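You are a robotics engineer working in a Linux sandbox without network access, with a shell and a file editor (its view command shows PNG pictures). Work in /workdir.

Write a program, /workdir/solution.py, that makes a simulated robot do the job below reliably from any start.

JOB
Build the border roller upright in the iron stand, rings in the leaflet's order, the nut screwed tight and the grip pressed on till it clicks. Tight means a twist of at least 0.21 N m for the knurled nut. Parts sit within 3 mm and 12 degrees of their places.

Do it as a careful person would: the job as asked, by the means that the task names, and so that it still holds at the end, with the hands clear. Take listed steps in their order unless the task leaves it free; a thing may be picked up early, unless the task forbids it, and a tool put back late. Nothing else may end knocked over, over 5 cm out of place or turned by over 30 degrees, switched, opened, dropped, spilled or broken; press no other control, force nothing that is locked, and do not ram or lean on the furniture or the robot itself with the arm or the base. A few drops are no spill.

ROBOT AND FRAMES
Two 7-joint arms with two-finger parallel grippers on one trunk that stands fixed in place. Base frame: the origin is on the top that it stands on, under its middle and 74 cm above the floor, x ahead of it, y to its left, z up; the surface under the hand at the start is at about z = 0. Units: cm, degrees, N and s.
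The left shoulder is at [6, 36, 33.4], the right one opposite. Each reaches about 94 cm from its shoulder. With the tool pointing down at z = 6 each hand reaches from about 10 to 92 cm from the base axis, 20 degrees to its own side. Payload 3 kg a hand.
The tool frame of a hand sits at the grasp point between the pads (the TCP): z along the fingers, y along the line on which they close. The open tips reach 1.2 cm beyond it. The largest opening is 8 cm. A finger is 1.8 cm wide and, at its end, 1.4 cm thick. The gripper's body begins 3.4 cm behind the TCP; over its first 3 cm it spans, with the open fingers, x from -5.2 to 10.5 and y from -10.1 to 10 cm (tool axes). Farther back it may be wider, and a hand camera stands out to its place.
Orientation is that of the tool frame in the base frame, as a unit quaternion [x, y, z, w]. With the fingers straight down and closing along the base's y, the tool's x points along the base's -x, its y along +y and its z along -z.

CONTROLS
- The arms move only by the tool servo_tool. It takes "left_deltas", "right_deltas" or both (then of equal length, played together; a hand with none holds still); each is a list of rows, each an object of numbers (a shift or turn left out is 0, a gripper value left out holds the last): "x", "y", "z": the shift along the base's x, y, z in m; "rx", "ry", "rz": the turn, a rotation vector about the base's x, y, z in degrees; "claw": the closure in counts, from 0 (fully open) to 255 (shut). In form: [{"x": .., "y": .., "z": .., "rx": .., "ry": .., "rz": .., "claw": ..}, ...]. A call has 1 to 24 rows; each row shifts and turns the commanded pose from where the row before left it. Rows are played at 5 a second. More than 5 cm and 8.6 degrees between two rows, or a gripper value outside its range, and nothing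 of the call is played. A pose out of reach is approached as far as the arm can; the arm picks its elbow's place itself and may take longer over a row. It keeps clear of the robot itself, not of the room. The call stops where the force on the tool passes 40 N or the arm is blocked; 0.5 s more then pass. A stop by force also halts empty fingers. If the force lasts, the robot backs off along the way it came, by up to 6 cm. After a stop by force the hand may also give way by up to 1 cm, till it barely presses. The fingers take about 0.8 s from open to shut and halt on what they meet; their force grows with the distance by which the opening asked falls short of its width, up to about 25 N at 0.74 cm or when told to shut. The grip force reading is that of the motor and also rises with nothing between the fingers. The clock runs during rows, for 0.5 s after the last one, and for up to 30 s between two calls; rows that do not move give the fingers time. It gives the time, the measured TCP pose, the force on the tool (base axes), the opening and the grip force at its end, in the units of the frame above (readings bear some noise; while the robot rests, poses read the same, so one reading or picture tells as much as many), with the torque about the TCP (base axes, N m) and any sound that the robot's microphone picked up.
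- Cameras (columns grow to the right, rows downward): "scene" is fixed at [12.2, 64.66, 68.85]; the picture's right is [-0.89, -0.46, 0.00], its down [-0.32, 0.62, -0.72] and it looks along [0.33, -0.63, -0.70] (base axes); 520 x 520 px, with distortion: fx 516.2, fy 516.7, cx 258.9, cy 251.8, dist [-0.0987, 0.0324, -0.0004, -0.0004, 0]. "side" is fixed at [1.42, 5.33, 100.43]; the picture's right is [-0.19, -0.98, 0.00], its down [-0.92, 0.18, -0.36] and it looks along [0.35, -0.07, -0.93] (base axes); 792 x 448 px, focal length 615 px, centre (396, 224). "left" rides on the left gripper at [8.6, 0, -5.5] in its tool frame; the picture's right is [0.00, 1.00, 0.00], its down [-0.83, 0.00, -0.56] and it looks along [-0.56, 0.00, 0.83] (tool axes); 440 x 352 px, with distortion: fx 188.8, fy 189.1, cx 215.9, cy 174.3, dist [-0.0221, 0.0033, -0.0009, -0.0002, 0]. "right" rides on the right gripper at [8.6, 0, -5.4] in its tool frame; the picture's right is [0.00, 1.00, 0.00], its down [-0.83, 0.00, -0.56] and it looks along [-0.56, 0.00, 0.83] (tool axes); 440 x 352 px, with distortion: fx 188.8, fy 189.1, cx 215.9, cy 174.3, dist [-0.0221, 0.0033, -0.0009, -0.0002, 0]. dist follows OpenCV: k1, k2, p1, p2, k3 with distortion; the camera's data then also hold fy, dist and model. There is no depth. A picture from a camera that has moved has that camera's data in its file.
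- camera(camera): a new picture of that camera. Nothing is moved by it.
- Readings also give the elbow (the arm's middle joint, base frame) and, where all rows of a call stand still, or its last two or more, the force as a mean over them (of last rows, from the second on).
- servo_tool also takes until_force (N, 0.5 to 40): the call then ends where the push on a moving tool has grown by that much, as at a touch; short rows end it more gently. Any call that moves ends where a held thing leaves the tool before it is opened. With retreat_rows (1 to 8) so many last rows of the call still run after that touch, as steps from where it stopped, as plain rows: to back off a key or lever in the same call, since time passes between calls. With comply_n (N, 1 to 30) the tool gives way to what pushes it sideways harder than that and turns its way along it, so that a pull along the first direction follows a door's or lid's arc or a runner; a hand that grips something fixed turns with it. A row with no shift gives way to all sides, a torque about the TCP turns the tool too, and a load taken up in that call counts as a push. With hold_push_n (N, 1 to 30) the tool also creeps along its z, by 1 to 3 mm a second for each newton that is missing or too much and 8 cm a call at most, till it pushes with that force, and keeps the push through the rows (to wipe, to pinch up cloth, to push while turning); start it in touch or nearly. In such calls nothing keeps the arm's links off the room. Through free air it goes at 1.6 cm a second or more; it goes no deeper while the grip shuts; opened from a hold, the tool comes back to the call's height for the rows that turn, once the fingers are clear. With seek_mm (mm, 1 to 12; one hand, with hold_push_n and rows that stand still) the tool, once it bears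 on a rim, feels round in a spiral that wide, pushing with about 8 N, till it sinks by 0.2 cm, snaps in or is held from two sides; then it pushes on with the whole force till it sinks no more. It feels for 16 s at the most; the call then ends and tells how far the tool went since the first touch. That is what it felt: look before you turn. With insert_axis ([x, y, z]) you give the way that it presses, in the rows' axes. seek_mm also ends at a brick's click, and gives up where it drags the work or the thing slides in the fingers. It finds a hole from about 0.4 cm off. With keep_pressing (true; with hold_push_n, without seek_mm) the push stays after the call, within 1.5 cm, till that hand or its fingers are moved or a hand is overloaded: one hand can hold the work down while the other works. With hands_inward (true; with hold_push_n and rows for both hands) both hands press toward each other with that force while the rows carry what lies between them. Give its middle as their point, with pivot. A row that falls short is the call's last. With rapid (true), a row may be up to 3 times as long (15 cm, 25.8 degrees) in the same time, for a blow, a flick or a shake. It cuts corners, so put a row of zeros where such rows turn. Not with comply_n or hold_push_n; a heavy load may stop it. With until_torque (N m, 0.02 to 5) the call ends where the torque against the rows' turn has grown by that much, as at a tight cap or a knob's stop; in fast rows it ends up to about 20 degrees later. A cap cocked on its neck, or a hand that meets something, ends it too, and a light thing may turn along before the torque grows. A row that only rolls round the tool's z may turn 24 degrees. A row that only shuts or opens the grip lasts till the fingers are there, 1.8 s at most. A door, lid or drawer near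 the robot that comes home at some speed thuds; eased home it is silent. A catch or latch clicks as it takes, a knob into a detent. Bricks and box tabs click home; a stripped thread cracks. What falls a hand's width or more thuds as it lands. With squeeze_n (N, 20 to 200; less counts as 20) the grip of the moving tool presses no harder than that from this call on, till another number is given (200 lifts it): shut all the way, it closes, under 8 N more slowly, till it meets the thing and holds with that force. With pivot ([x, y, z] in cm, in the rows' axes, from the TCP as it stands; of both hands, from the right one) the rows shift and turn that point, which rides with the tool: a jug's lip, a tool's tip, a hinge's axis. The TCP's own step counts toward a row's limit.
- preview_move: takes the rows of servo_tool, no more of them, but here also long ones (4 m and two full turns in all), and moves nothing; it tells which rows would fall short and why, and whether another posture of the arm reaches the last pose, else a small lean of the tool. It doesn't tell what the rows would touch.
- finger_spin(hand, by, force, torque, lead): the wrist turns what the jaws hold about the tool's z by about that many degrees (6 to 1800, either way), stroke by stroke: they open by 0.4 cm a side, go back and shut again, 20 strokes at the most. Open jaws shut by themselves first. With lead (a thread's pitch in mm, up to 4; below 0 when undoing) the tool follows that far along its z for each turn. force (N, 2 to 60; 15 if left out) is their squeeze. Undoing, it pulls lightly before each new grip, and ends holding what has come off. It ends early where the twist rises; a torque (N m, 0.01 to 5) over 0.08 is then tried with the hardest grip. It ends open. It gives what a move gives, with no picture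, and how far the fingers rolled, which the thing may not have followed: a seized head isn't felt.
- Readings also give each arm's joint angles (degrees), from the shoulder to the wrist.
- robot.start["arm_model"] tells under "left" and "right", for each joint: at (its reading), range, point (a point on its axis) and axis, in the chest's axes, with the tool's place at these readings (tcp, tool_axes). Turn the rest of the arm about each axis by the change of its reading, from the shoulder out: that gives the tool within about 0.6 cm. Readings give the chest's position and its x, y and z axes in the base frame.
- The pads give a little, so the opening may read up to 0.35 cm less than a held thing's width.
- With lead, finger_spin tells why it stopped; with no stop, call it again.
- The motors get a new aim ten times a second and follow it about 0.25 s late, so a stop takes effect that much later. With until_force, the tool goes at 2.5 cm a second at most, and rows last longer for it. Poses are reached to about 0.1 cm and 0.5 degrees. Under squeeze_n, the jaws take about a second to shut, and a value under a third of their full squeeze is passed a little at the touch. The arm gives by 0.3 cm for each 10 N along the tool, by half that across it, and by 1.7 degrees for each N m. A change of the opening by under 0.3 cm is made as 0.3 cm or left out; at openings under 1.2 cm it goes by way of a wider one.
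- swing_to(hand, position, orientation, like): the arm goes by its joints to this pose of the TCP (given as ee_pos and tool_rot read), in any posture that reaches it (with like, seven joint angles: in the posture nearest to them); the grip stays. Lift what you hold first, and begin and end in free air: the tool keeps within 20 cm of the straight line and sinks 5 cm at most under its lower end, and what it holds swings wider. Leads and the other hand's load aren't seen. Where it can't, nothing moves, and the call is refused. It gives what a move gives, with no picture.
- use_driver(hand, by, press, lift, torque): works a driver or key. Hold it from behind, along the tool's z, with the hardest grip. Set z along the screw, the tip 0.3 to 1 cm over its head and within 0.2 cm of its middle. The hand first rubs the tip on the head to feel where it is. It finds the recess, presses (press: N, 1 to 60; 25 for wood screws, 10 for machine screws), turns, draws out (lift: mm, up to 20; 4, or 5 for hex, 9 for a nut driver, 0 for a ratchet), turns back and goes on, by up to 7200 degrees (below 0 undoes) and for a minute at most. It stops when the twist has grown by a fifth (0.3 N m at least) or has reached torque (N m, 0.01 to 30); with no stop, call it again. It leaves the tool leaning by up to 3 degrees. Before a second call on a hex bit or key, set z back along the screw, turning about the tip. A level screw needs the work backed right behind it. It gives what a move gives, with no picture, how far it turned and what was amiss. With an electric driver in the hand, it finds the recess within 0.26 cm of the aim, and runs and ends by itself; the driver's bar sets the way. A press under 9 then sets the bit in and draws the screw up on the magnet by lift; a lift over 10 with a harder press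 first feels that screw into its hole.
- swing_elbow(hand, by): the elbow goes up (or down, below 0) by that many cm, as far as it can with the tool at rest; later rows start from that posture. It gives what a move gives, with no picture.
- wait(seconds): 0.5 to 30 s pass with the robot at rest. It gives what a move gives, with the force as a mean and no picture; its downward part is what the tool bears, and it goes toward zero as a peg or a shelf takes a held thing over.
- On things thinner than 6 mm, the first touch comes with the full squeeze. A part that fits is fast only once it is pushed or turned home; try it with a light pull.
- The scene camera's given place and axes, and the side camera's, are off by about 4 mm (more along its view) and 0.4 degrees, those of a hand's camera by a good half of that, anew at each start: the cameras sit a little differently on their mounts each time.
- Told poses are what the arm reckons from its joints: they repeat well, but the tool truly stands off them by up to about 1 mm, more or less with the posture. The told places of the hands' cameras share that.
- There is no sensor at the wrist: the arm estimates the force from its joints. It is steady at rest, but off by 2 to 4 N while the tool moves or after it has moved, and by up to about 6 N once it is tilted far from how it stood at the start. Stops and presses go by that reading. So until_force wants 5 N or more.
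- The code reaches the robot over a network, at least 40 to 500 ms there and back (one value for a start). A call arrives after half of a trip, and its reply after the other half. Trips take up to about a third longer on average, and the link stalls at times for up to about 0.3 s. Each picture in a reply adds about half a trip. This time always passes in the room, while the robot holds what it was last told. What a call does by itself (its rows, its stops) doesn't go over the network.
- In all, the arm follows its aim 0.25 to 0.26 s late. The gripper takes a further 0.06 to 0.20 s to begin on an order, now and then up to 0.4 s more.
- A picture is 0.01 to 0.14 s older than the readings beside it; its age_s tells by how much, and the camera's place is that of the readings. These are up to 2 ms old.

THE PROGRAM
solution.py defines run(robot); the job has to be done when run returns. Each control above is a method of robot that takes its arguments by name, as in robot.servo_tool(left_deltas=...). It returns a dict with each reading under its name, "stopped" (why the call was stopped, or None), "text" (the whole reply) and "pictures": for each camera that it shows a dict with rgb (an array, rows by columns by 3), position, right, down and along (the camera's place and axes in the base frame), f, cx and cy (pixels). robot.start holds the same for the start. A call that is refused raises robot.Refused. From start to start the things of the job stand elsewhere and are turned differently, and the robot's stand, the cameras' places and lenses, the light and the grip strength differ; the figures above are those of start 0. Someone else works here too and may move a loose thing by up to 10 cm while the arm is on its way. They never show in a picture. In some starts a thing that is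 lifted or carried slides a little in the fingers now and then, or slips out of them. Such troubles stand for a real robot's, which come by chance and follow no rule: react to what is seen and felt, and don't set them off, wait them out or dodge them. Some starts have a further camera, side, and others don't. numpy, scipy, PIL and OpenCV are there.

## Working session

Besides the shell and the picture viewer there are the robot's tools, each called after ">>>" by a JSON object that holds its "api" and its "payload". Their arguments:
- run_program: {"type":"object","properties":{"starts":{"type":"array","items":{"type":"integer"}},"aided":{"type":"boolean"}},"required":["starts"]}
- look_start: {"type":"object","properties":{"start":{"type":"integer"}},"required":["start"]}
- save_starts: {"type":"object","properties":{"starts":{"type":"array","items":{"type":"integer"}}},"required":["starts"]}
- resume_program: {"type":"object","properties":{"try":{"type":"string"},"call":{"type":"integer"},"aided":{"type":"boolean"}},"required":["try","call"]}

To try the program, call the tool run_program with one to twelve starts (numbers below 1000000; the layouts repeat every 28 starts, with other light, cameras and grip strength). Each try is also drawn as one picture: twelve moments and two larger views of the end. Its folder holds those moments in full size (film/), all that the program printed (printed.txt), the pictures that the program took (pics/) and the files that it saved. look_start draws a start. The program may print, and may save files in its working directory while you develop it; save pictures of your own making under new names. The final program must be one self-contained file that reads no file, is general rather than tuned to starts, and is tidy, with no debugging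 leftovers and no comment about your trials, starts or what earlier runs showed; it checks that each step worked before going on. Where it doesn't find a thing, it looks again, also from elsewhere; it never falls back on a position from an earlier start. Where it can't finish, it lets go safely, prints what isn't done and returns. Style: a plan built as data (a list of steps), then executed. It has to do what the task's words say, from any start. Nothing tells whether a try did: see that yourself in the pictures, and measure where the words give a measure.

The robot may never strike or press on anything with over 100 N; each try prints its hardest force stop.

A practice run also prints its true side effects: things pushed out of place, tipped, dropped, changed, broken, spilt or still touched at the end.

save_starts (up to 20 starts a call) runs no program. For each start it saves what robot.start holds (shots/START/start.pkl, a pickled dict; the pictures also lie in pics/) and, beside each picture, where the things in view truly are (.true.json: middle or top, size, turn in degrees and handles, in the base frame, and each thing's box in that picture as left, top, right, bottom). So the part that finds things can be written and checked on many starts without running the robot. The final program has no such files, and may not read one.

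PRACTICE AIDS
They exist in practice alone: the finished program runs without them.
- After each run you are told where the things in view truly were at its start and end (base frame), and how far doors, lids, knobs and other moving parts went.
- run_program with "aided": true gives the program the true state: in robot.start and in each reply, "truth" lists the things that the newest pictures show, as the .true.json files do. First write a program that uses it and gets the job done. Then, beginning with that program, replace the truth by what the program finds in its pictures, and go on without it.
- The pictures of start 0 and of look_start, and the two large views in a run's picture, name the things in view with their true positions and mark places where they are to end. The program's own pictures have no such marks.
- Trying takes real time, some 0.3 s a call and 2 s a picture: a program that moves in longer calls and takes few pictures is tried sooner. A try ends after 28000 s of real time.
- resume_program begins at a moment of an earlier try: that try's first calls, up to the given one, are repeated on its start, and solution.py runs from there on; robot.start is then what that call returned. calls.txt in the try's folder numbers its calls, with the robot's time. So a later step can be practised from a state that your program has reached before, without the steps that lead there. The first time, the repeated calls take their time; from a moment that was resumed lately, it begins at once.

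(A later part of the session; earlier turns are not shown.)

View /workdir/tmp/a.png

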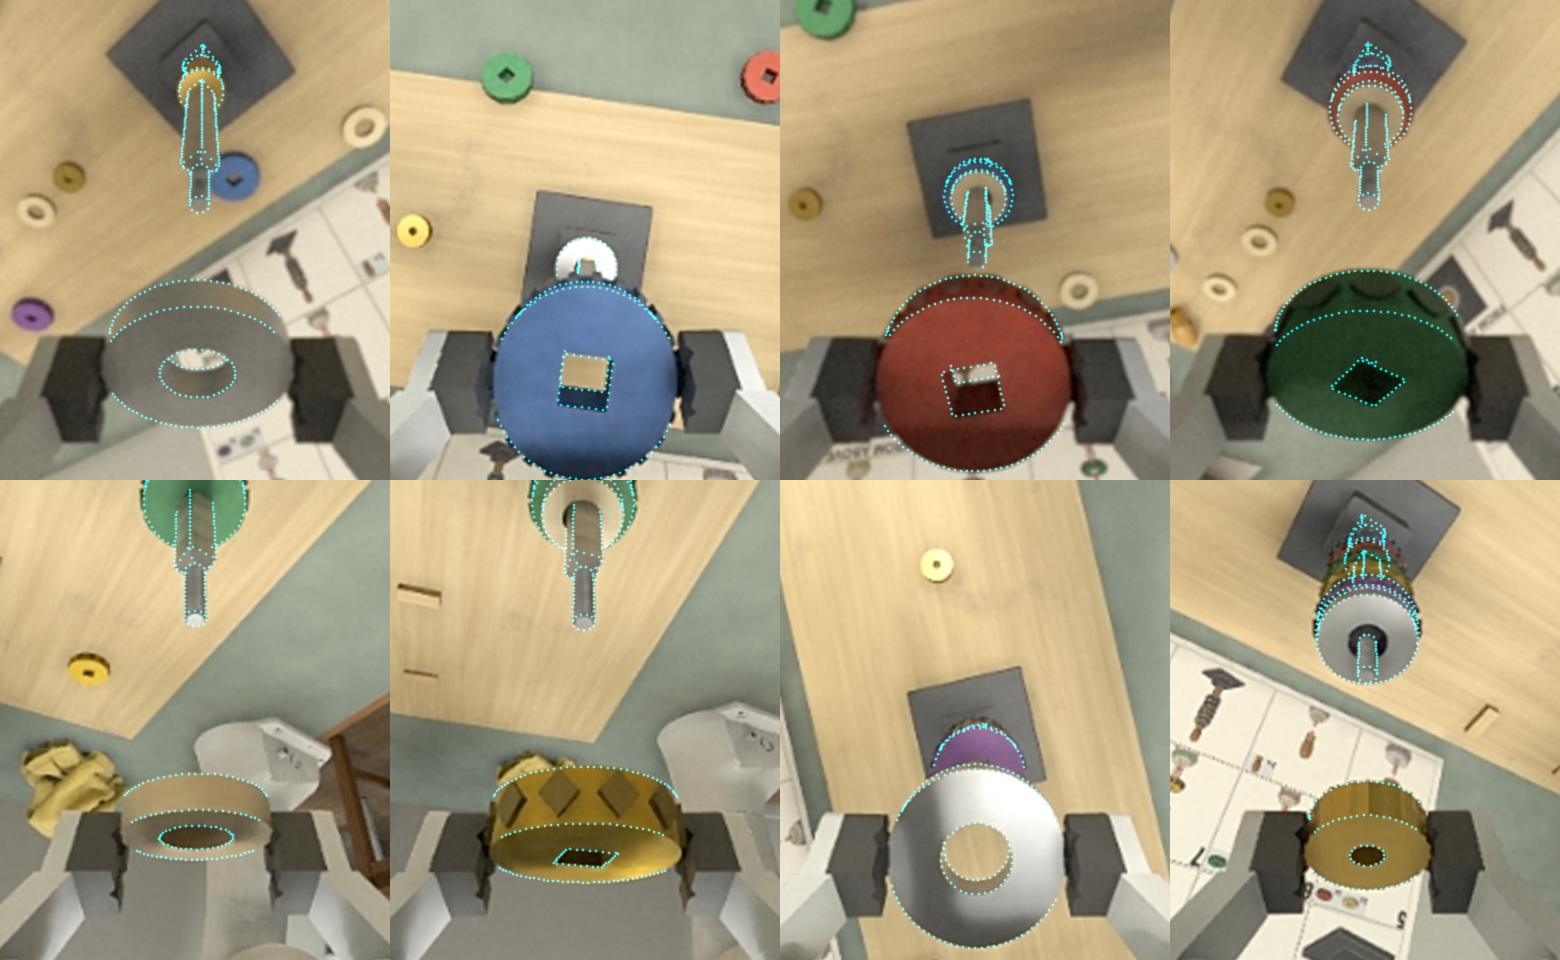

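```bash
cd /workdir && ls && wc -l src/*.py && cat src/10_base.py
```

```text
dev.py
e1.py
e10.py
e11.py
e12.py
e2.py
e3.py
e4.py
e5.py
e6.py
e7.py
e8.py
e9.py
geo.py
lay.py
mont.py
pics
runs
shots
show.py
solution.py
src
start0
t_hand.py
t_survey.py
tmp
xlib.py
  193 src/10_base.py
  329 src/20_motion.py
  193 src/30_sight.py
  259 src/35_find.py
   23 src/dev_rec.py
  997 total
"""Builds the border roller in its iron stand.

Lengths are in cm, angles in degrees and forces in N, all in the base frame unless a name says otherwise.
The file has four layers: the parts' shapes, motion, sight, and the steps of the job with the plan that lists them.
"""
from dataclasses import dataclass, field, replace
from itertools import permutations

import cv2
import numpy as np
from scipy import ndimage
from scipy.spatial.transform import Rotation

HANDS = ("left", "right")
OTHER = {"left": "right", "right": "left"}
SIDE = {"left": 1.0, "right": -1.0}
X, Y, Z = np.eye(3)


class Failed(Exception):
    """A step, or one attempt at it, did not work."""


# ---------------------------------------------------------------- shapes

@dataclass(frozen=True)
class Solid:
    """A piece of a part along the part's z, round or square. size and bore are radii or half sides."""
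    low: float
    high: float
    size: float
    top_size: float = None
    square: bool = False
    bore: float = 0.0
    square_bore: bool = False
    stretch: float = 1.0
    creased: bool = True

    def size_at(self, z):
        top_size = self.size if self.top_size is None else self.top_size
        return self.size + (top_size - self.size) * (z - self.low) / (self.high - self.low)

    def holds(self, points, skin=0.02):
        x, y, z = np.moveaxis(points, -1, 0)
        ways = {False: np.hypot(x, y), True: np.maximum(np.abs(x), np.abs(y) / self.stretch)}
        inside = (z > self.low - skin) & (z < self.high - skin) & (ways[self.square] < self.size_at(z) - skin)
        return inside & (ways[self.square_bore] > self.bore + skin) if self.bore else inside

    def edges(self, eye, fineness):
        """Pairs of points and tangents along the rims, and along the corners or the outline seen from the eye."""
        spacing = fineness * np.linalg.norm(eye - Z * (self.low + self.high) / 2)

        def line(start, end):
            count = max(int(np.linalg.norm(end - start) / spacing), 1)
            return start + np.outer((np.arange(count) + 0.5) / count, end - start), np.tile(unit(end - start), (count, 1))

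        def corners(size, z):
            return [np.array([x * size, y * size * self.stretch, z]) for x, y in ((1, 1), (-1, 1), (-1, -1), (1, -1))]

        def rim(size, z, square):
            if square:
                ends = corners(size, z)
                return [line(ends[i - 1], ends[i]) for i in range(4)]
            angles = np.linspace(0, 2 * np.pi, max(int(2 * np.pi * size / spacing), 8), endpoint=False)
            outward = np.c_[np.cos(angles), np.sin(angles), 0 * angles]
            return [(size * outward + z * Z, np.cross(Z, outward))]

        ends = [(self.size_at(z), z) for z in (self.low, self.high)]
        found = [edge for size, z in ends for edge in rim(size, z, self.square) if self.creased]
        found += [edge for _, z in ends if self.bore for edge in rim(self.bore, z, self.square_bore)]
        if self.square:
            return found + [line(*pair) for pair in zip(corners(*ends[0]), corners(*ends[1]))]
        grazing = self.size_at(eye[2]) / max(np.hypot(eye[0], eye[1]), 1e-6)
        for side in (-1, 1) if abs(grazing) < 1 else ():
            outward = turn(Z * (heading(eye) + side * np.degrees(np.arccos(grazing)))) @ X
            found.append(line(*(size * outward + z * Z for size, z in ends)))
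        return found

    def raised(self, by):
        return replace(self, low=self.low + by, high=self.high + by)


BOARD_TOP, BOARD_LENGTH, BOARD_DEPTH = 0.6, 88.0, 30.0
LEAFLET_WIDTH, LEAFLET_HEIGHT, LEAFLET_LEAN, LEAFLET_LEDGE = 42.0, 29.7, 30.0, 0.8
PLATE_HALF, PLATE_TOP, BOSS_TOP = 5.5, 1.0, 3.8
COLLAR_TOP, SHAFT_END, SPINDLE_LENGTH, GRIP_LENGTH = 7.6, 17.9, 21.0, 5.6

SHAPES = {
    "board": (Solid(-BOARD_TOP, 0, BOARD_DEPTH / 2, square=True, stretch=BOARD_LENGTH / BOARD_DEPTH),),
    "leaflet": (Solid(-0.05, 0, LEAFLET_WIDTH / 2, square=True, stretch=LEAFLET_HEIGHT / LEAFLET_WIDTH),),
    "stand": (Solid(0, PLATE_TOP, PLATE_HALF, square=True),
              Solid(PLATE_TOP, BOSS_TOP, 2.5, square=True, bore=1.025, square_bore=True)),
    "spindle": (Solid(0, 2.9, 1.0, square=True), Solid(2.9, 7.0, 1.23), Solid(7.0, COLLAR_TOP, 1.43),
                Solid(COLLAR_TOP, SHAFT_END, 0.6, square=True), Solid(SHAFT_END, 18.4, 0.6, 0.3, square=True, creased=False),
                Solid(18.4, SPINDLE_LENGTH, 0.37)),
    "ring": (Solid(0, 1.2, 2.3, bore=0.61, square_bore=True),),
    "flange": (Solid(0, 0.8, 2.18, bore=0.87),),
    "spacer": (Solid(0, 0.8, 1.79, bore=0.87),),
    "nut": (Solid(0, 1.0, 1.5, bore=0.41),),
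    "grip": (Solid(0, 1.9, 1.01, bore=0.41), Solid(1.9, 2.6, 1.01, 1.31, creased=False), Solid(2.6, 4.65, 1.31, creased=False),
             Solid(4.65, 5.2, 1.31, 1.08, creased=False), Solid(5.2, 5.55, 1.08, 0.75, creased=False),
             Solid(5.55, GRIP_LENGTH, 0.75, 0.7)),
}
DISCS = ("ring", "flange", "spacer", "nut")

FINGER_REACH, FINGER_HALF, PALM_DEPTH = 1.2, 0.9, 3.4
CAMERA_PLACE, CAMERA_PITCH = np.array([8.6, 0.0, -5.45]), 34.3


# ---------------------------------------------------------------- poses

def unit(vector):
    vector = np.asarray(vector, float)
    return vector / np.maximum(np.linalg.norm(vector, axis=-1, keepdims=True), 1e-9)


def turn(vector):
    """Rotation matrices for rotation vectors in degrees, in any leading shape."""
    vector = np.asarray(vector, float)
    return Rotation.from_rotvec(vector.reshape(-1, 3), degrees=True).as_matrix().reshape(vector.shape + (3,))


def turn_vector(matrix):
    return Rotation.from_matrix(matrix).as_rotvec(degrees=True)


def angle_between(a, b):
    return np.degrees(np.arctan2(np.linalg.norm(np.cross(a, b)), np.dot(a, b)))


def align(a, b):
    """The smallest rotation that takes direction a to direction b."""
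    return turn(unit(np.cross(a, b)) * angle_between(a, b))


def heading(vector):
    return np.degrees(np.arctan2(vector[1], vector[0]))


def wrap(angle, period=360.0):
    return (angle + period / 2) % period - period / 2


def tool_rotation(yaw=0.0, pitch=0.0):
    """At yaw 0 the camera is on the robot's side; pitch 0 points the fingers down, 90 level with the camera on top."""
    return turn(Z * yaw) @ turn(Y * pitch) @ np.diag([-1.0, 1.0, -1.0])


@dataclass(frozen=True)
class Pose:
    pos: np.ndarray
    rot: np.ndarray = field(default_factory=lambda: np.eye(3))

    def __matmul__(self, other):
        return Pose(self.pos + self.rot @ other.pos, self.rot @ other.rot)

    def inverse(self):
        return Pose(-self.rot.T @ self.pos, self.rot.T)

    def apply(self, points):
        return np.asarray(points, float) @ self.rot.T + self.pos

    def shifted(self, by):
        return Pose(self.pos + by, self.rot)

    def backed(self, distance):
        """Drawn back along its own z."""
        return self.shifted(-distance * self.axis)

    @property
    def axis(self):
        return self.rot[:, 2]

    @property
    def yaw(self):
        return heading(self.rot[:, 0])

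    @property
    def tilt(self):
        return angle_between(self.axis, Z)


def upright(pos, yaw=0.0):
    return Pose(np.array(pos, float), turn(Z * yaw))


def viewing(target, distance, yaw, pitch):
    """The tool pose at which the hand's camera has the target in the middle of its picture."""
    rot = tool_rotation(yaw, pitch)
    along = rot @ turn(-Y * CAMERA_PITCH) @ Z
    return Pose(target - distance * along - rot @ CAMERA_PLACE, rot)
```

```bash
cd /workdir && cat src/20_motion.py
```

```text
# ---------------------------------------------------------------- motion

class Arm:
    """Kinematics of one arm and a body of balls, for many postures at once."""

    def __init__(self, hand, start):
        model = start["arm_model"][hand]
        chest = Pose(np.array(start["chest position"], float), np.array(start["chest axes"], float).T)
        self.hand = hand
        self.points = chest.apply(model["point"])
        self.axes = unit(np.array(model["axis"]) @ chest.rot.T)
        self.zero = np.array(model["at"], float)
        self.limits = np.array(model["range"], float)
        self.tool = Pose(chest.apply(model["tcp"]), chest.rot @ np.array(model["tool_axes"]).T)
        self.cross = np.cross(np.eye(3), self.axes[:, None])
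        self.shoulder = self.points[0]
        balls = self._link_balls()
        self.links = np.array([link for link, _, _ in balls])
        self.balls = np.array([[*centre, radius] for _, centre, radius in balls])

    def _link_balls(self):
        """(joint that moves it, centre, radius); the left arm is the right one's mirror image."""
        mirror = -SIDE[self.hand]
        _, across, upper, hinge, fore, bend, down = self.axes * mirror
        shoulder, elbow, wrist = self.points[[0, 3, 4]]
        head = self.points[6] - 10.7 * down
        return ([(0, shoulder - 12 * Z, 6.5), (0, shoulder - 18 * Z, 6.5), (0, shoulder - 7 * Z - 3 * across, 6.5)]
                + [(0, shoulder + k * across, 6.0) for k in (-7.5, 0, 7.5)]
                + [(1, shoulder + k * upper, 6.5) for k in (11, 20)]
                + [(2, elbow + k * hinge, 6.0) for k in (-6, 0, 6)]
                + [(3, wrist - k * fore, 6.3) for k in (32, 27, 22)]
                + [(4, wrist - k * fore + side * bend, radius)
                   for k, side, radius in ((18, 5, 5.0), (12, 8, 3.8), (6, 8.5, 4.0), (0, 7.5, 5.2))]
                + [(5, wrist + 2 * bend, 5.2), (5, wrist, 5.2), (5, (wrist + head) / 2 + 2 * down, 5.0)]
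                + [(5, head + k * down, 5.0) for k in (-3.5, 2)])

    def hand_balls(self, opening):
        """Balls in the tool frame: the gripper's body and camera, and the fingers."""
        body = ([(0, y, -5.6, 2.2) for y in np.linspace(-8, 8, 7)] + [(0, y, -8.6, 3.0) for y in np.linspace(-7.3, 7.3, 5)]
                + [(-3.3, 0, -6.2, 2.2), (-3.3, 0, -8.6, 2.2), (8.8, 0, -6.1, 2.1), (5.6, 0, -8.0, 1.6),
                   (0, 0, -13.5, 4.8), (0, 6.5 * SIDE[self.hand], -12.4, 2.6)])
        fingers = [(0, side * (opening / 2 + out), z, radius)
                   for side in (-1, 1) for out, z, radius in ((0.7, 0.2, 1.05), (1.4, -1.9, 1.3))]
        return np.array(body, float), np.array(fingers, float)

    def chain(self, joints):
        """Rotation and shift of every link from where it stood at the start."""
        angle = np.radians(joints - self.zero)[..., None, None]
        local = np.eye(3) + np.sin(angle) * self.cross + (1 - np.cos(angle)) * (self.cross @ self.cross)
        slide = self.points - (local @ self.points[..., None])[..., 0]
        rots, shifts = local.copy(), slide.copy()
        for i in range(1, 7):
            rots[..., i, :, :] = rots[..., i - 1, :, :] @ local[..., i, :, :]
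            shifts[..., i, :] = shifts[..., i - 1, :] + (rots[..., i - 1, :, :] @ slide[..., i, :, None])[..., 0]
        return rots, shifts

    def link_balls(self, joints):
        rots, shifts = self.chain(joints)
        return (rots[..., self.links, :, :] @ self.balls[:, :3, None])[..., 0] + shifts[..., self.links, :]

    def follow(self, joints, places, rots):
        """Postures along paths (path, step, ...), as the servo takes them: by the least motion of the joints.

        Also gives how far each step is missed, in cm, with the joints kept a little short of their stops."""
        joints = np.broadcast_to(joints, (len(places), 7)).astype(float)
        low = np.minimum(self.limits[:, 0] + 2.5, joints)
        high = np.maximum(self.limits[:, 1] - 2.5, joints)
        postures, misses = [], []
        for step in range(places.shape[1]):
            for last in (False, False, True):
                link_rot, link_shift = self.chain(joints)
                tcp = link_rot[:, 6] @ self.tool.pos + link_shift[:, 6]
                twist = rots[:, step] @ (link_rot[:, 6] @ self.tool.rot).transpose(0, 2, 1)
                spin = (twist[:, [2, 0, 1], [1, 2, 0]] - twist[:, [1, 2, 0], [2, 0, 1]]) / 2
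                error = np.hstack([(places[:, step] - tcp) / 100, spin])
                if last:
                    break
                axes = (link_rot @ self.axes[..., None])[..., 0]
                levers = tcp[:, None] - (link_rot @ self.points[..., None])[..., 0] - link_shift
                jacobian = np.concatenate([np.cross(axes, levers) / 100, axes], axis=2)
                gram = jacobian.transpose(0, 2, 1) @ jacobian + 2e-5 * np.eye(6)
                change = np.degrees(jacobian @ np.linalg.solve(gram, error[..., None]))[..., 0]
                change /= np.maximum(1, np.abs(change).max(axis=1, keepdims=True) / 15)
                joints = np.clip(joints + change, low, high)
            postures.append(joints)
            misses.append(100 * np.linalg.norm(error[:, :3], axis=1) + 10 * (3 - np.einsum("nii->n", twist)).clip(0) ** 0.5)
        return np.stack(postures, 1), np.stack(misses, 1)


class Room:
    """What the arms have to keep clear of. Things are upright cylinders: rows of x, y, radius, top."""

    def __init__(self, arms):
        self.frame = [(0, 0, 4.6, 9), (4.4, 0, 3.6, 11.7), (-1.5, 0, 3.0, 130)]
        for arm in arms.values():
            x, y, _ = arm.shoulder
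            self.frame += [(x, y, 7.5, 14), (x - 8, y, 10.5, 8)]
        self.things = lambda: []
        self.board = None
        self.leaflet = None

    @staticmethod
    def distance_to(cylinders, points):
        cylinders = np.array(cylinders, np.float32)
        points = points.astype(np.float32)[..., None, :]
        out = np.hypot(points[..., 0] - cylinders[:, 0], points[..., 1] - cylinders[:, 1]) - cylinders[:, 2]
        over = points[..., 2] - cylinders[:, 3]
        return (np.hypot(out.clip(0), over.clip(0)) + np.maximum(out, over).clip(None, 0)).min(axis=-1)

    def distance(self, points, things):
        """From each point to the nearest thing but the table."""
        near = self.distance_to(self.frame + things, points)
        if self.leaflet is not None:
            across, up, front = np.moveaxis(self.leaflet.inverse().apply(points), -1, 0)
            outside = np.stack([front, np.abs(across) - LEAFLET_WIDTH / 2, up - LEAFLET_HEIGHT / 2])
            sheet = np.where(outside.max(axis=0) > 0, np.linalg.norm(outside.clip(0), axis=0), outside.max(axis=0))
            wall = 13 - (points - self.leaflet.pos) @ np.cross(Z, self.leaflet.rot[:, 0])
            near = np.minimum(near, np.minimum(sheet, wall))
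        if self.board is not None:
            inside = BOARD_LENGTH / 2 + 6 - np.abs(points[..., 1] - self.board[1])
            near = np.minimum(near, np.maximum(inside, points[..., 2] - 9))
        return near


def sweep(start, goal, shares, extra_turns=0):
    """Rotations that lie the given shares of the way from start to goal, turning about the vertical and tipping evenly."""
    quat = Rotation.from_matrix(goal @ start.T).as_quat()
    yaw = wrap(2 * np.degrees(np.arctan2(quat[2], quat[3])))
    tip = turn_vector(turn(-Z * yaw) @ goal @ start.T)
    yaw -= 360 * np.sign(yaw) * extra_turns
    shares = np.asarray(shares, float)[..., None]
    return turn(Z * yaw * shares) @ turn(tip * shares) @ start


def straight(start, goal, step=4.0, turn_step=8.0):
    """Places and rotations after each row of a straight move."""
    twist = turn_vector(goal.rot @ start.rot.T)
    count = int(np.ceil(max(np.linalg.norm(goal.pos - start.pos) / step, np.linalg.norm(twist) / turn_step, 1)))
    shares = np.arange(1, count + 1)[:, None] / count
    return start.pos + shares * (goal.pos - start.pos), turn(shares * twist) @ start.rot


class Body:
    """The robot: its readings, and moves that are checked against the room before they are made."""
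    ROOMY = 4.0

    def __init__(self, robot):
        self.robot = robot
        self.state = dict(robot.start)
        self.arms = {hand: Arm(hand, robot.start) for hand in HANDS}
        self.room = Room(self.arms)
        self.load = {hand: np.zeros((0, 4)) for hand in HANDS}
        self.random = np.random.default_rng(0)

    def call(self, control, **arguments):
        try:
            reply = getattr(self.robot, control)(**arguments)
        except self.robot.Refused as refusal:
            raise Failed(f"{control} was refused: {refusal}") from refusal
        self.state.update(reply)
        return reply

    def pose(self, hand):
        return Pose(np.array(self.state[hand + "_ee_pos"], float), Rotation.from_quat(self.state[hand + "_tool_rot"]).as_matrix())

    def joints(self, hand):
        return np.array(self.state[hand + "_joint angles"], float)

    def opening(self, hand):
        return self.state[hand + "_width"]

    def park_pose(self, hand):
        return Pose(np.array([40.0, 46.0 * SIDE[hand], 36.0]), tool_rotation())

    def parked_joints(self, hand):
        return np.array([-16.2, -36.2, 0.0, 148.7, 0.0, 67.5, -16.2])

    # ---- looking ahead

    def all_balls(self, hand, joints, pose):
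        arm = self.arms[hand]
        carried = np.vstack([*arm.hand_balls(8.0), self.load[hand]])
        return np.vstack([arm.link_balls(joints), pose.apply(carried[:, :3])]), np.r_[arm.balls[:, 3], carried[:, 3]]

    def clearance(self, hand, postures, places, rots, opening, load=None, things=None, other_parked=False):
        """The least gap between the arm and anything else at each step. The fingers' gaps count three times."""
        arm, other = self.arms[hand], OTHER[hand]
        things = self.room.things() if things is None else things
        body, fingers = arm.hand_balls(opening)
        carried = np.vstack([body, fingers, self.load[hand] if load is None else load])
        links = arm.link_balls(postures)
        moving = arm.links >= 3
        centres = np.concatenate([links[..., moving, :], places[..., None, :] + carried[:, :3] @ rots.swapaxes(-1, -2)], axis=-2)
        radii = np.r_[arm.balls[moving, 3], carried[:, 3]]
        fine = np.arange(len(radii)) >= moving.sum() + len(body)
        gaps = (self.room.distance(centres, things) - radii) * np.where(fine, 3, 1)
        gaps = np.minimum(gaps, np.where(fine, np.inf, centres[..., 2] - radii - BOARD_TOP + 1))
        foreign = (self.all_balls(other, self.parked_joints(other), self.park_pose(other)) if other_parked
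                   else self.all_balls(other, self.joints(other), self.pose(other)))
        outer = np.r_[arm.links[moving] >= 5, np.ones(len(carried), bool)]
        inner = arm.links <= 1
        return np.minimum.reduce([gaps.min(axis=-1), ball_gap(centres, radii, *foreign),
                                  ball_gap(centres[..., outer, :], radii[outer], links[..., inner, :], arm.balls[inner, 3])])

    def rate(self, hand, sequences, opening, **surroundings):
        """The least clearance on each sequence of poses, reached from the parked posture; below 0 where it can't be."""
        arm, origin = self.arms[hand], self.park_pose(hand)
        best = np.full(len(sequences), -9.0)
        lead = np.linspace(0, 1, 19)[1:]
        for extra_turns in (0, 1):
            chosen = [i for i, poses in enumerate(sequences) if best[i] <= -9 and
                      (not extra_turns or np.linalg.norm(turn_vector(poses[0].rot @ origin.rot.T)) > 100)]
            if not chosen:
                break
            places = np.array([np.vstack([origin.pos + lead[:, None] ** [1, 1, 2] * (sequences[i][0].pos - origin.pos)]
                                         + [pose.pos for pose in sequences[i]]) for i in chosen])
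            rots = np.array([np.concatenate([sweep(origin.rot, sequences[i][0].rot, lead, extra_turns),
                                             [pose.rot for pose in sequences[i]]]) for i in chosen])
            postures, misses = arm.follow(self.parked_joints(hand), places, rots)
            tail = slice(len(lead), None)
            gaps = self.clearance(hand, postures[:, tail], places[:, tail], rots[:, tail], opening, other_parked=True, **surroundings)
            spare = np.minimum(postures - arm.limits[:, 0], arm.limits[:, 1] - postures)[:, tail].min(axis=-1)
            gaps = np.minimum(gaps, (spare - 2.5) / 1.5).min(axis=1)
            best[chosen] = np.where(misses[:, tail].max(axis=1) < 0.4, gaps.clip(-8), -9)
        return best

    def route(self, hand, goal, count=48):
        """The best of many three-legged ways to the goal, as places and rotations; None if none is free."""
        arm, start = self.arms[hand], self.pose(hand)
        ends = np.array([start.pos, goal.pos])
        corners = np.repeat(ends[None], count, axis=0)
        heights = self.random.uniform(ends[:, 2].min(), max(42.0, ends[:, 2].max() + 4), (count, 1))
        corners[..., 2] = np.maximum(corners[..., 2], heights)
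        outward = unit((ends - arm.shoulder) * [1, 1, 0])
        reach = np.linalg.norm((ends - arm.shoulder)[:, :2], axis=1)
        drift = outward * (48 - reach)[:, None] * self.random.uniform(0, 1.1, (count, 2, 1))
        drift += self.random.normal(0, 7, (count, 2, 3)) * [1, 1, 0.3]
        corners += drift * self.random.choice([0, 0.3, 1], (count, 2, 1))
        turned = np.sort(self.random.choice([0, 0, 0.25, 0.75, 1, 1], (count, 2)), axis=1)
        turned[::2] = 0, 1
        corners[0], turned[0] = ends[0] + np.outer([0.25, 0.75], ends[1] - ends[0]), (0.25, 0.75)
        knots, marks = [0, 9, 31, 40], np.arange(1, 41)
        blend = np.array([np.interp(marks, knots, row) for row in np.eye(4)]).T
        places = blend @ np.concatenate([np.broadcast_to(ends[0], (count, 1, 3)), corners, np.broadcast_to(ends[1], (count, 1, 3))], 1)
        shares = np.c_[np.zeros(count), turned, np.ones(count)] @ blend.T
        rots = sweep(start.rot, goal.rot, shares)
        if np.linalg.norm(turn_vector(goal.rot @ start.rot.T)) > 70:
            places, rots = np.vstack([places, places]), np.vstack([rots, sweep(start.rot, goal.rot, shares, 1)])
        postures, misses = arm.follow(self.joints(hand), places, rots)
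        reached = misses.max(axis=1) < 0.6
        if not reached.any():
            return None
        postures, places, rots = postures[reached], places[reached], rots[reached]
        opening = self.opening(hand)
        gaps = self.clearance(hand, postures, places, rots, opening)
        here = self.clearance(hand, self.joints(hand), start.pos, start.rot, opening)
        cost = (((self.ROOMY - gaps).clip(0) ** 2).sum(axis=1) + np.linalg.norm(np.diff(places, axis=1), axis=2).sum(axis=1) / 8
                + np.abs(np.diff(postures, axis=1)).sum(axis=(1, 2)) / 80 + np.abs(postures[:, -1, [2, 6]]).sum(axis=1) / 60)
        cost[gaps.min(axis=1) < min(0.5, here - 0.3)] = np.inf
        best = cost.argmin()
        return (places[best], rots[best]) if np.isfinite(cost[best]) else None

    # ---- moving

    def play(self, hand, places, rots, rest=1, **options):
        """Takes the tool through the poses. Gives why it was stopped, or None."""
        start = self.pose(hand)
        shifts = np.diff(np.vstack([start.pos, places]), axis=0) / 100
        twists = turn_vector(rots @ np.concatenate([[start.rot], rots[:-1]]).transpose(0, 2, 1))
        rows = [dict(zip(("x", "y", "z", "rx", "ry", "rz"), map(float, row))) for row in np.hstack([shifts, twists])]
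        rows += [{"x": 0.0}] * rest
        for first in range(0, len(rows), 24):
            reply = self.call("servo_tool", **{hand + "_deltas": rows[first:first + 24]}, **options)
            if reply["stopped"]:
                return reply["stopped"]
        return None

    def line(self, hand, goal, step=3.0, **options):
        return self.play(hand, *straight(self.pose(hand), goal, step), **options)

    def settle(self, hand, goal, within=0.06):
        """Works off what friction leaves of a move."""
        for _ in range(4):
            pose = self.pose(hand)
            if np.linalg.norm(goal.pos - pose.pos) < within and np.linalg.norm(turn_vector(goal.rot @ pose.rot.T)) < 0.4:
                return
            self.line(hand, Pose((pose.pos + 2 * goal.pos) / 3, sweep(pose.rot, goal.rot, 2 / 3)), rest=0)

    def travel(self, hand, goal, by_way_of_parking=True):
        """Goes to the goal on a free way."""
        way = self.route(hand, goal) or self.route(hand, goal, 240)
        if way is None and by_way_of_parking:
            self.park(hand)
            return self.travel(hand, goal, False)
        if way is None:
            raise Failed(f"no free way for the {hand} hand")
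        places, rots, last = [], [], self.pose(hand)
        poses = [Pose(*pair) for pair in zip(*way)]
        for pose, following in zip(poses, poses[1:] + [None]):
            if following is not None and len(straight(last, following)[0]) == 1:
                continue
            leg = straight(last, pose)
            places.append(leg[0])
            rots.append(leg[1])
            last = pose
        stop = self.play(hand, np.vstack(places), np.vstack(rots), rest=2)
        if stop or np.linalg.norm(self.pose(hand).pos - goal.pos) > 1.0:
            raise Failed(f"the {hand} hand fell short on its way ({stop})")

    def park(self, hand):
        goal = self.park_pose(hand)
        if np.linalg.norm(self.pose(hand).pos - goal.pos) > 1 or np.linalg.norm(turn_vector(goal.rot @ self.pose(hand).rot.T)) > 5:
            self.travel(hand, goal, False)
        if np.abs(self.joints(hand) - self.parked_joints(hand)).max() > 10:
            self.call("swing_to", hand=hand, position=goal.pos.tolist(), like=self.parked_joints(hand).tolist(),
                      orientation=Rotation.from_matrix(goal.rot).as_quat().tolist())

    def set_opening(self, hand, opening):
        claw = int(round(np.clip(255 * (1 - opening / 8), 0, 255)))
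        self.call("servo_tool", **{hand + "_deltas": [{"claw": claw}, {"x": 0.0}]})
        return self.opening(hand)


def ball_gap(centres, radii, other_centres, other_radii):
    squares = ((centres ** 2).sum(axis=-1)[..., None] + (other_centres ** 2).sum(axis=-1)[..., None, :]
               - 2 * centres @ other_centres.swapaxes(-1, -2))
    return (np.sqrt(squares.clip(0)) - radii[:, None] - other_radii).min(axis=(-1, -2))
```

```bash
cd /workdir && cat src/30_sight.py
```

```text
# ---------------------------------------------------------------- sight

def sample(image, pixels):
    """The image at pixel places of any leading shape."""
    flat = pixels.reshape(-1, 2).astype(np.float32)
    rows = np.resize(flat, (len(flat) // 1000 + 1, 1000, 2))
    values = cv2.remap(image, rows, None, cv2.INTER_LINEAR, borderMode=cv2.BORDER_REPLICATE)
    return values.reshape(rows.shape[0] * 1000, -1)[:len(flat)].reshape(pixels.shape[:-1] + image.shape[2:])


def edge_tensor(rgb, zoom=1):
    """Products xx, xy, yy of the colour gradient per pixel, relative to the brightness round about."""
    red, green, blue = np.moveaxis(cv2.GaussianBlur(rgb.astype(np.float32), (0, 0), 0.7), -1, 0)
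    grey = (red + green + blue) / 3
    layers = cv2.resize(np.dstack([grey, red - green, green - blue]), None, fx=zoom, fy=zoom, interpolation=cv2.INTER_CUBIC)
    level = cv2.resize(cv2.GaussianBlur(grey, (0, 0), 8) + 30, None, fx=zoom, fy=zoom)
    dx, dy = (cv2.Sobel(layers, cv2.CV_32F, *order, scale=zoom / 8) for order in ((1, 0), (0, 1)))
    return np.dstack([(dx * dx).sum(axis=2), (dx * dy).sum(axis=2), (dy * dy).sum(axis=2)]) / level[..., None] ** 2


def edge_strength(tensor, normal):
    """The gradient across an edge with that normal, less the gradient along it."""
    xx, xy, yy = np.moveaxis(tensor, -1, 0)
    across = (xx * normal[..., 0] ** 2 + 2 * xy * normal[..., 0] * normal[..., 1] + yy * normal[..., 1] ** 2).clip(0)
    return (np.sqrt(across) - np.sqrt((xx + yy - across).clip(0))).clip(0)


def credit(strength):
    return strength / (strength + 0.025)


class View:
    """A picture with its camera. mount corrects the camera's told place; what the gripper hides is masked."""
    ZOOM = 2

    def __init__(self, picture, mount, tool, opening, white=np.ones(3)):
        left, _, right = np.linalg.svd(np.array([picture[axis] for axis in ("right", "down", "along")], float).T)
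        self.told = Pose(np.array(picture["position"], float), left @ right)
        self.camera = self.told @ mount
        self.rgb = np.ascontiguousarray(picture["rgb"])
        self.focal = np.array([picture["f"], picture.get("fy", picture["f"])], float)
        self.centre = np.array([picture["cx"], picture["cy"]], float) - 0.5
        self.distortion = picture.get("dist", [0.0] * 5)
        self.tensor = edge_tensor(self.rgb, self.ZOOM)
        self.tool, self.white = tool, white
        self.free = np.pad(np.ones(np.array(self.rgb.shape[:2]) - 6, np.uint8), 3)
        for corners in gripper_outline(opening):
            self.cover(tool.apply(corners))

    def cover(self, corners):
        """Masks what a convex thing with these corners hides."""
        cv2.fillConvexPoly(self.free, cv2.convexHull(self.project(corners).round().astype(np.int32)), 0)

    def project(self, points):
        local = (points - self.camera.pos) @ self.camera.rot
        x, y = np.moveaxis((local[..., :2] / local[..., 2:].clip(0.01)).clip(-2, 2), -1, 0)
        k1, k2, p1, p2, k3 = self.distortion
        square = x * x + y * y
        gain = 1 + square * (k1 + square * (k2 + square * k3))
        bent = [x * gain + 2 * p1 * x * y + p2 * (square + 2 * x * x), y * gain + p1 * (square + 2 * y * y) + 2 * p2 * x * y]
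        return np.stack(bent, -1) * self.focal + self.centre

    def shows(self, pixels):
        return sample(self.free, pixels) > 0

    def trace(self, points, tangents):
        """Where edge samples lie in the picture, and their normals there."""
        pixels = self.project(points)
        return pixels, unit(self.project(points + 0.05 * tangents) - pixels)[..., ::-1] * [1, -1]

    def strength(self, pixels, normals):
        return edge_strength(sample(self.tensor, (pixels + 0.5) * self.ZOOM - 0.5), normals)

    def colours(self, points):
        pixels = self.project(points)
        return sample(self.rgb, pixels)[self.shows(pixels)].astype(float)

    def flatten(self, points):
        """The picture laid over a grid of points, and where it has something to show."""
        pixels = self.project(points)
        return sample(self.rgb, pixels), self.shows(pixels)

    def edges(self, shape, pose):
        """Points and tangents, in the shape's frame, of the edges that this camera would see."""
        eye = pose.inverse().apply(self.camera.pos)
        points, tangents = visible_edges(shape, eye, 2.5 / self.focal[0])
        seen = self.shows(self.project(pose.apply(points)))
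        return points[seen], tangents[seen]


def gripper_outline(opening):
    """Corners of convex pieces, in the tool frame, that cover the gripper as its own camera sees it."""
    def slab(z, depth, inner, outer):
        return [(x, y, z) for x in (-depth, depth) for y in (inner, outer)]
    pieces = [slab(-3.6, 3.0, -9, 9) + slab(-6.0, 3.0, -9, 9)]
    for side in (-1, 1):
        tip, neck, root = (slab(z, depth, side * (opening / 2 + inner), side * (opening / 2 + outer))
                           for z, depth, inner, outer in ((1.3, 1.0, -0.1, 1.5), (-0.9, 1.1, -0.1, 2.1), (-3.6, 1.3, 0.9, 3.9)))
        pieces += [tip + neck, neck + root]
    return pieces


def visible_edges(shape, eye, fineness):
    """Samples along the creases and outlines of a shape that an eye, given in the shape's frame, can see."""
    points, tangents = (np.vstack(both) for both in zip(*(edge for solid in shape for edge in solid.edges(eye, fineness))))
    rays = points[:, None] + unit(eye - points)[:, None] * np.geomspace(0.06, 16, 36)[:, None]
    hidden = np.zeros(len(points), bool)
    for solid in shape:
        hidden |= solid.holds(rays).any(axis=1)
    return points[~hidden], tangents[~hidden]


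def agreement(shape, poses, views, reference=None):
    """For each pose, how well the shape's edges lie on edges in the views: 0 to 1."""
    reference = reference or poses[len(poses) // 2]
    places, rots = np.array([pose.pos for pose in poses]), np.array([pose.rot.T for pose in poses])
    total, count = np.zeros(len(poses)), 0
    for view in views:
        points, tangents = view.edges(shape, reference)
        if len(points):
            pixels, normals = view.trace(points @ rots + places[:, None], tangents @ rots)
            total += np.where(view.shows(pixels), credit(view.strength(pixels, normals)), 0.1).sum(axis=1)
            count += len(points)
    return total / max(count, 20)


def edge_offsets(view, points, tangents, reach):
    """For each edge sample: its normal, the way in pixels to the likeliest edge nearby, and the trust in it."""
    pixels, normals = view.trace(points, tangents)
    steps = np.arange(-reach - 0.5, reach + 0.51, 0.5)
    profile = view.strength(pixels[:, None] + steps[:, None] * normals[:, None], normals[:, None])
    before, here, after = profile[:, :-2], profile[:, 1:-1], profile[:, 2:]
    merit = np.where((here > before) & (here >= after), credit(here / 2) * np.exp(-(steps[1:-1] / reach) ** 2), 0)
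    pick = np.arange(len(points)), merit.argmax(axis=1)
    fraction = (after - before)[pick] / (2 * (2 * here - before - after)[pick] + 1e-9)
    trust = np.where(merit[pick] > 0, credit(here[pick]) ** 2, 0)
    return normals, steps[1:-1][pick[1]] + 0.5 * fraction.clip(-0.5, 0.5), trust


def fit(shape, guess, views, shift, twist, axes=np.eye(3), reach=5.0, mount_slack=None):
    """The pose near the guess that lays the shape's edges on those in the views.

    shift and twist tell how far the guess may be off along and about the axes. With mount_slack (cm, degrees)
    the views' common camera mount is fitted too, and the views are corrected."""
    slack = np.r_[np.broadcast_to(shift, 3), np.broadcast_to(twist, 3), np.repeat(mount_slack or (0, 0), 3)] + 1e-6
    change, pose, cameras = np.zeros(12), guess, [view.camera for view in views]
    for span in np.geomspace(reach, 1.5, 7):
        rows, misses, weights = [np.zeros((0, 12))], [], []
        for view in views:
            points, tangents = view.edges(shape, pose)
            if len(points) < 5:
                continue
            points = pose.apply(points)
            normals, offsets, trust = edge_offsets(view, points, tangents @ pose.rot.T, span)
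            local = (points - view.camera.pos) @ view.camera.rot
            pull = np.c_[normals, -(normals * local[:, :2]).sum(axis=1) / local[:, 2]] * view.focal[0] / local[:, 2:]
            push = pull @ view.camera.rot.T
            rows.append(np.hstack([push @ axes, np.radians(np.cross(points - pose.pos, push)) @ axes,
                                   -pull, -np.radians(np.cross(local, pull))]))
            misses.append(offsets)
            weights.append(trust * 4 / max(1, len(points) / 40))
        if not misses:
            break
        rows, misses, weights, step = np.vstack(rows), np.hstack(misses), np.hstack(weights), np.zeros(12)
        for _ in range(4):
            weighted = rows.T * weights / (1 + ((misses - rows @ step) / (0.35 * span)) ** 2)
            step = np.linalg.solve(weighted @ rows + np.diag(slack ** -2), weighted @ misses - change / slack ** 2)
        change += step
        pose = Pose(guess.pos + axes @ change[:3], turn(axes @ change[3:6]) @ guess.rot)
        for view, camera in zip(views, cameras):
            view.camera = camera @ Pose(change[6:9], turn(change[9:]))
    return pose


def grid(*ranges):
    """All combinations of the ranges' values, one to a row."""
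    return np.stack(np.meshgrid(*ranges, indexing="ij"), -1).reshape(-1, len(ranges))


def span(half, step):
    return step * np.arange(-round(half / step), round(half / step) + 1)


def best_of(shape, guess, views, shifts=(np.zeros(3),), twists=(np.zeros(3),)):
    """The guess, shifted and turned by whichever of the given amounts agrees best with the views."""
    found = []
    for rot in turn(twists) @ guess.rot:
        poses = [Pose(guess.pos + shift, rot) for shift in shifts]
        scores = agreement(shape, poses, views, Pose(guess.pos, rot))
        found.append((scores.max(), poses[scores.argmax()]))
    return max(found, key=lambda entry: entry[0])[1]
```

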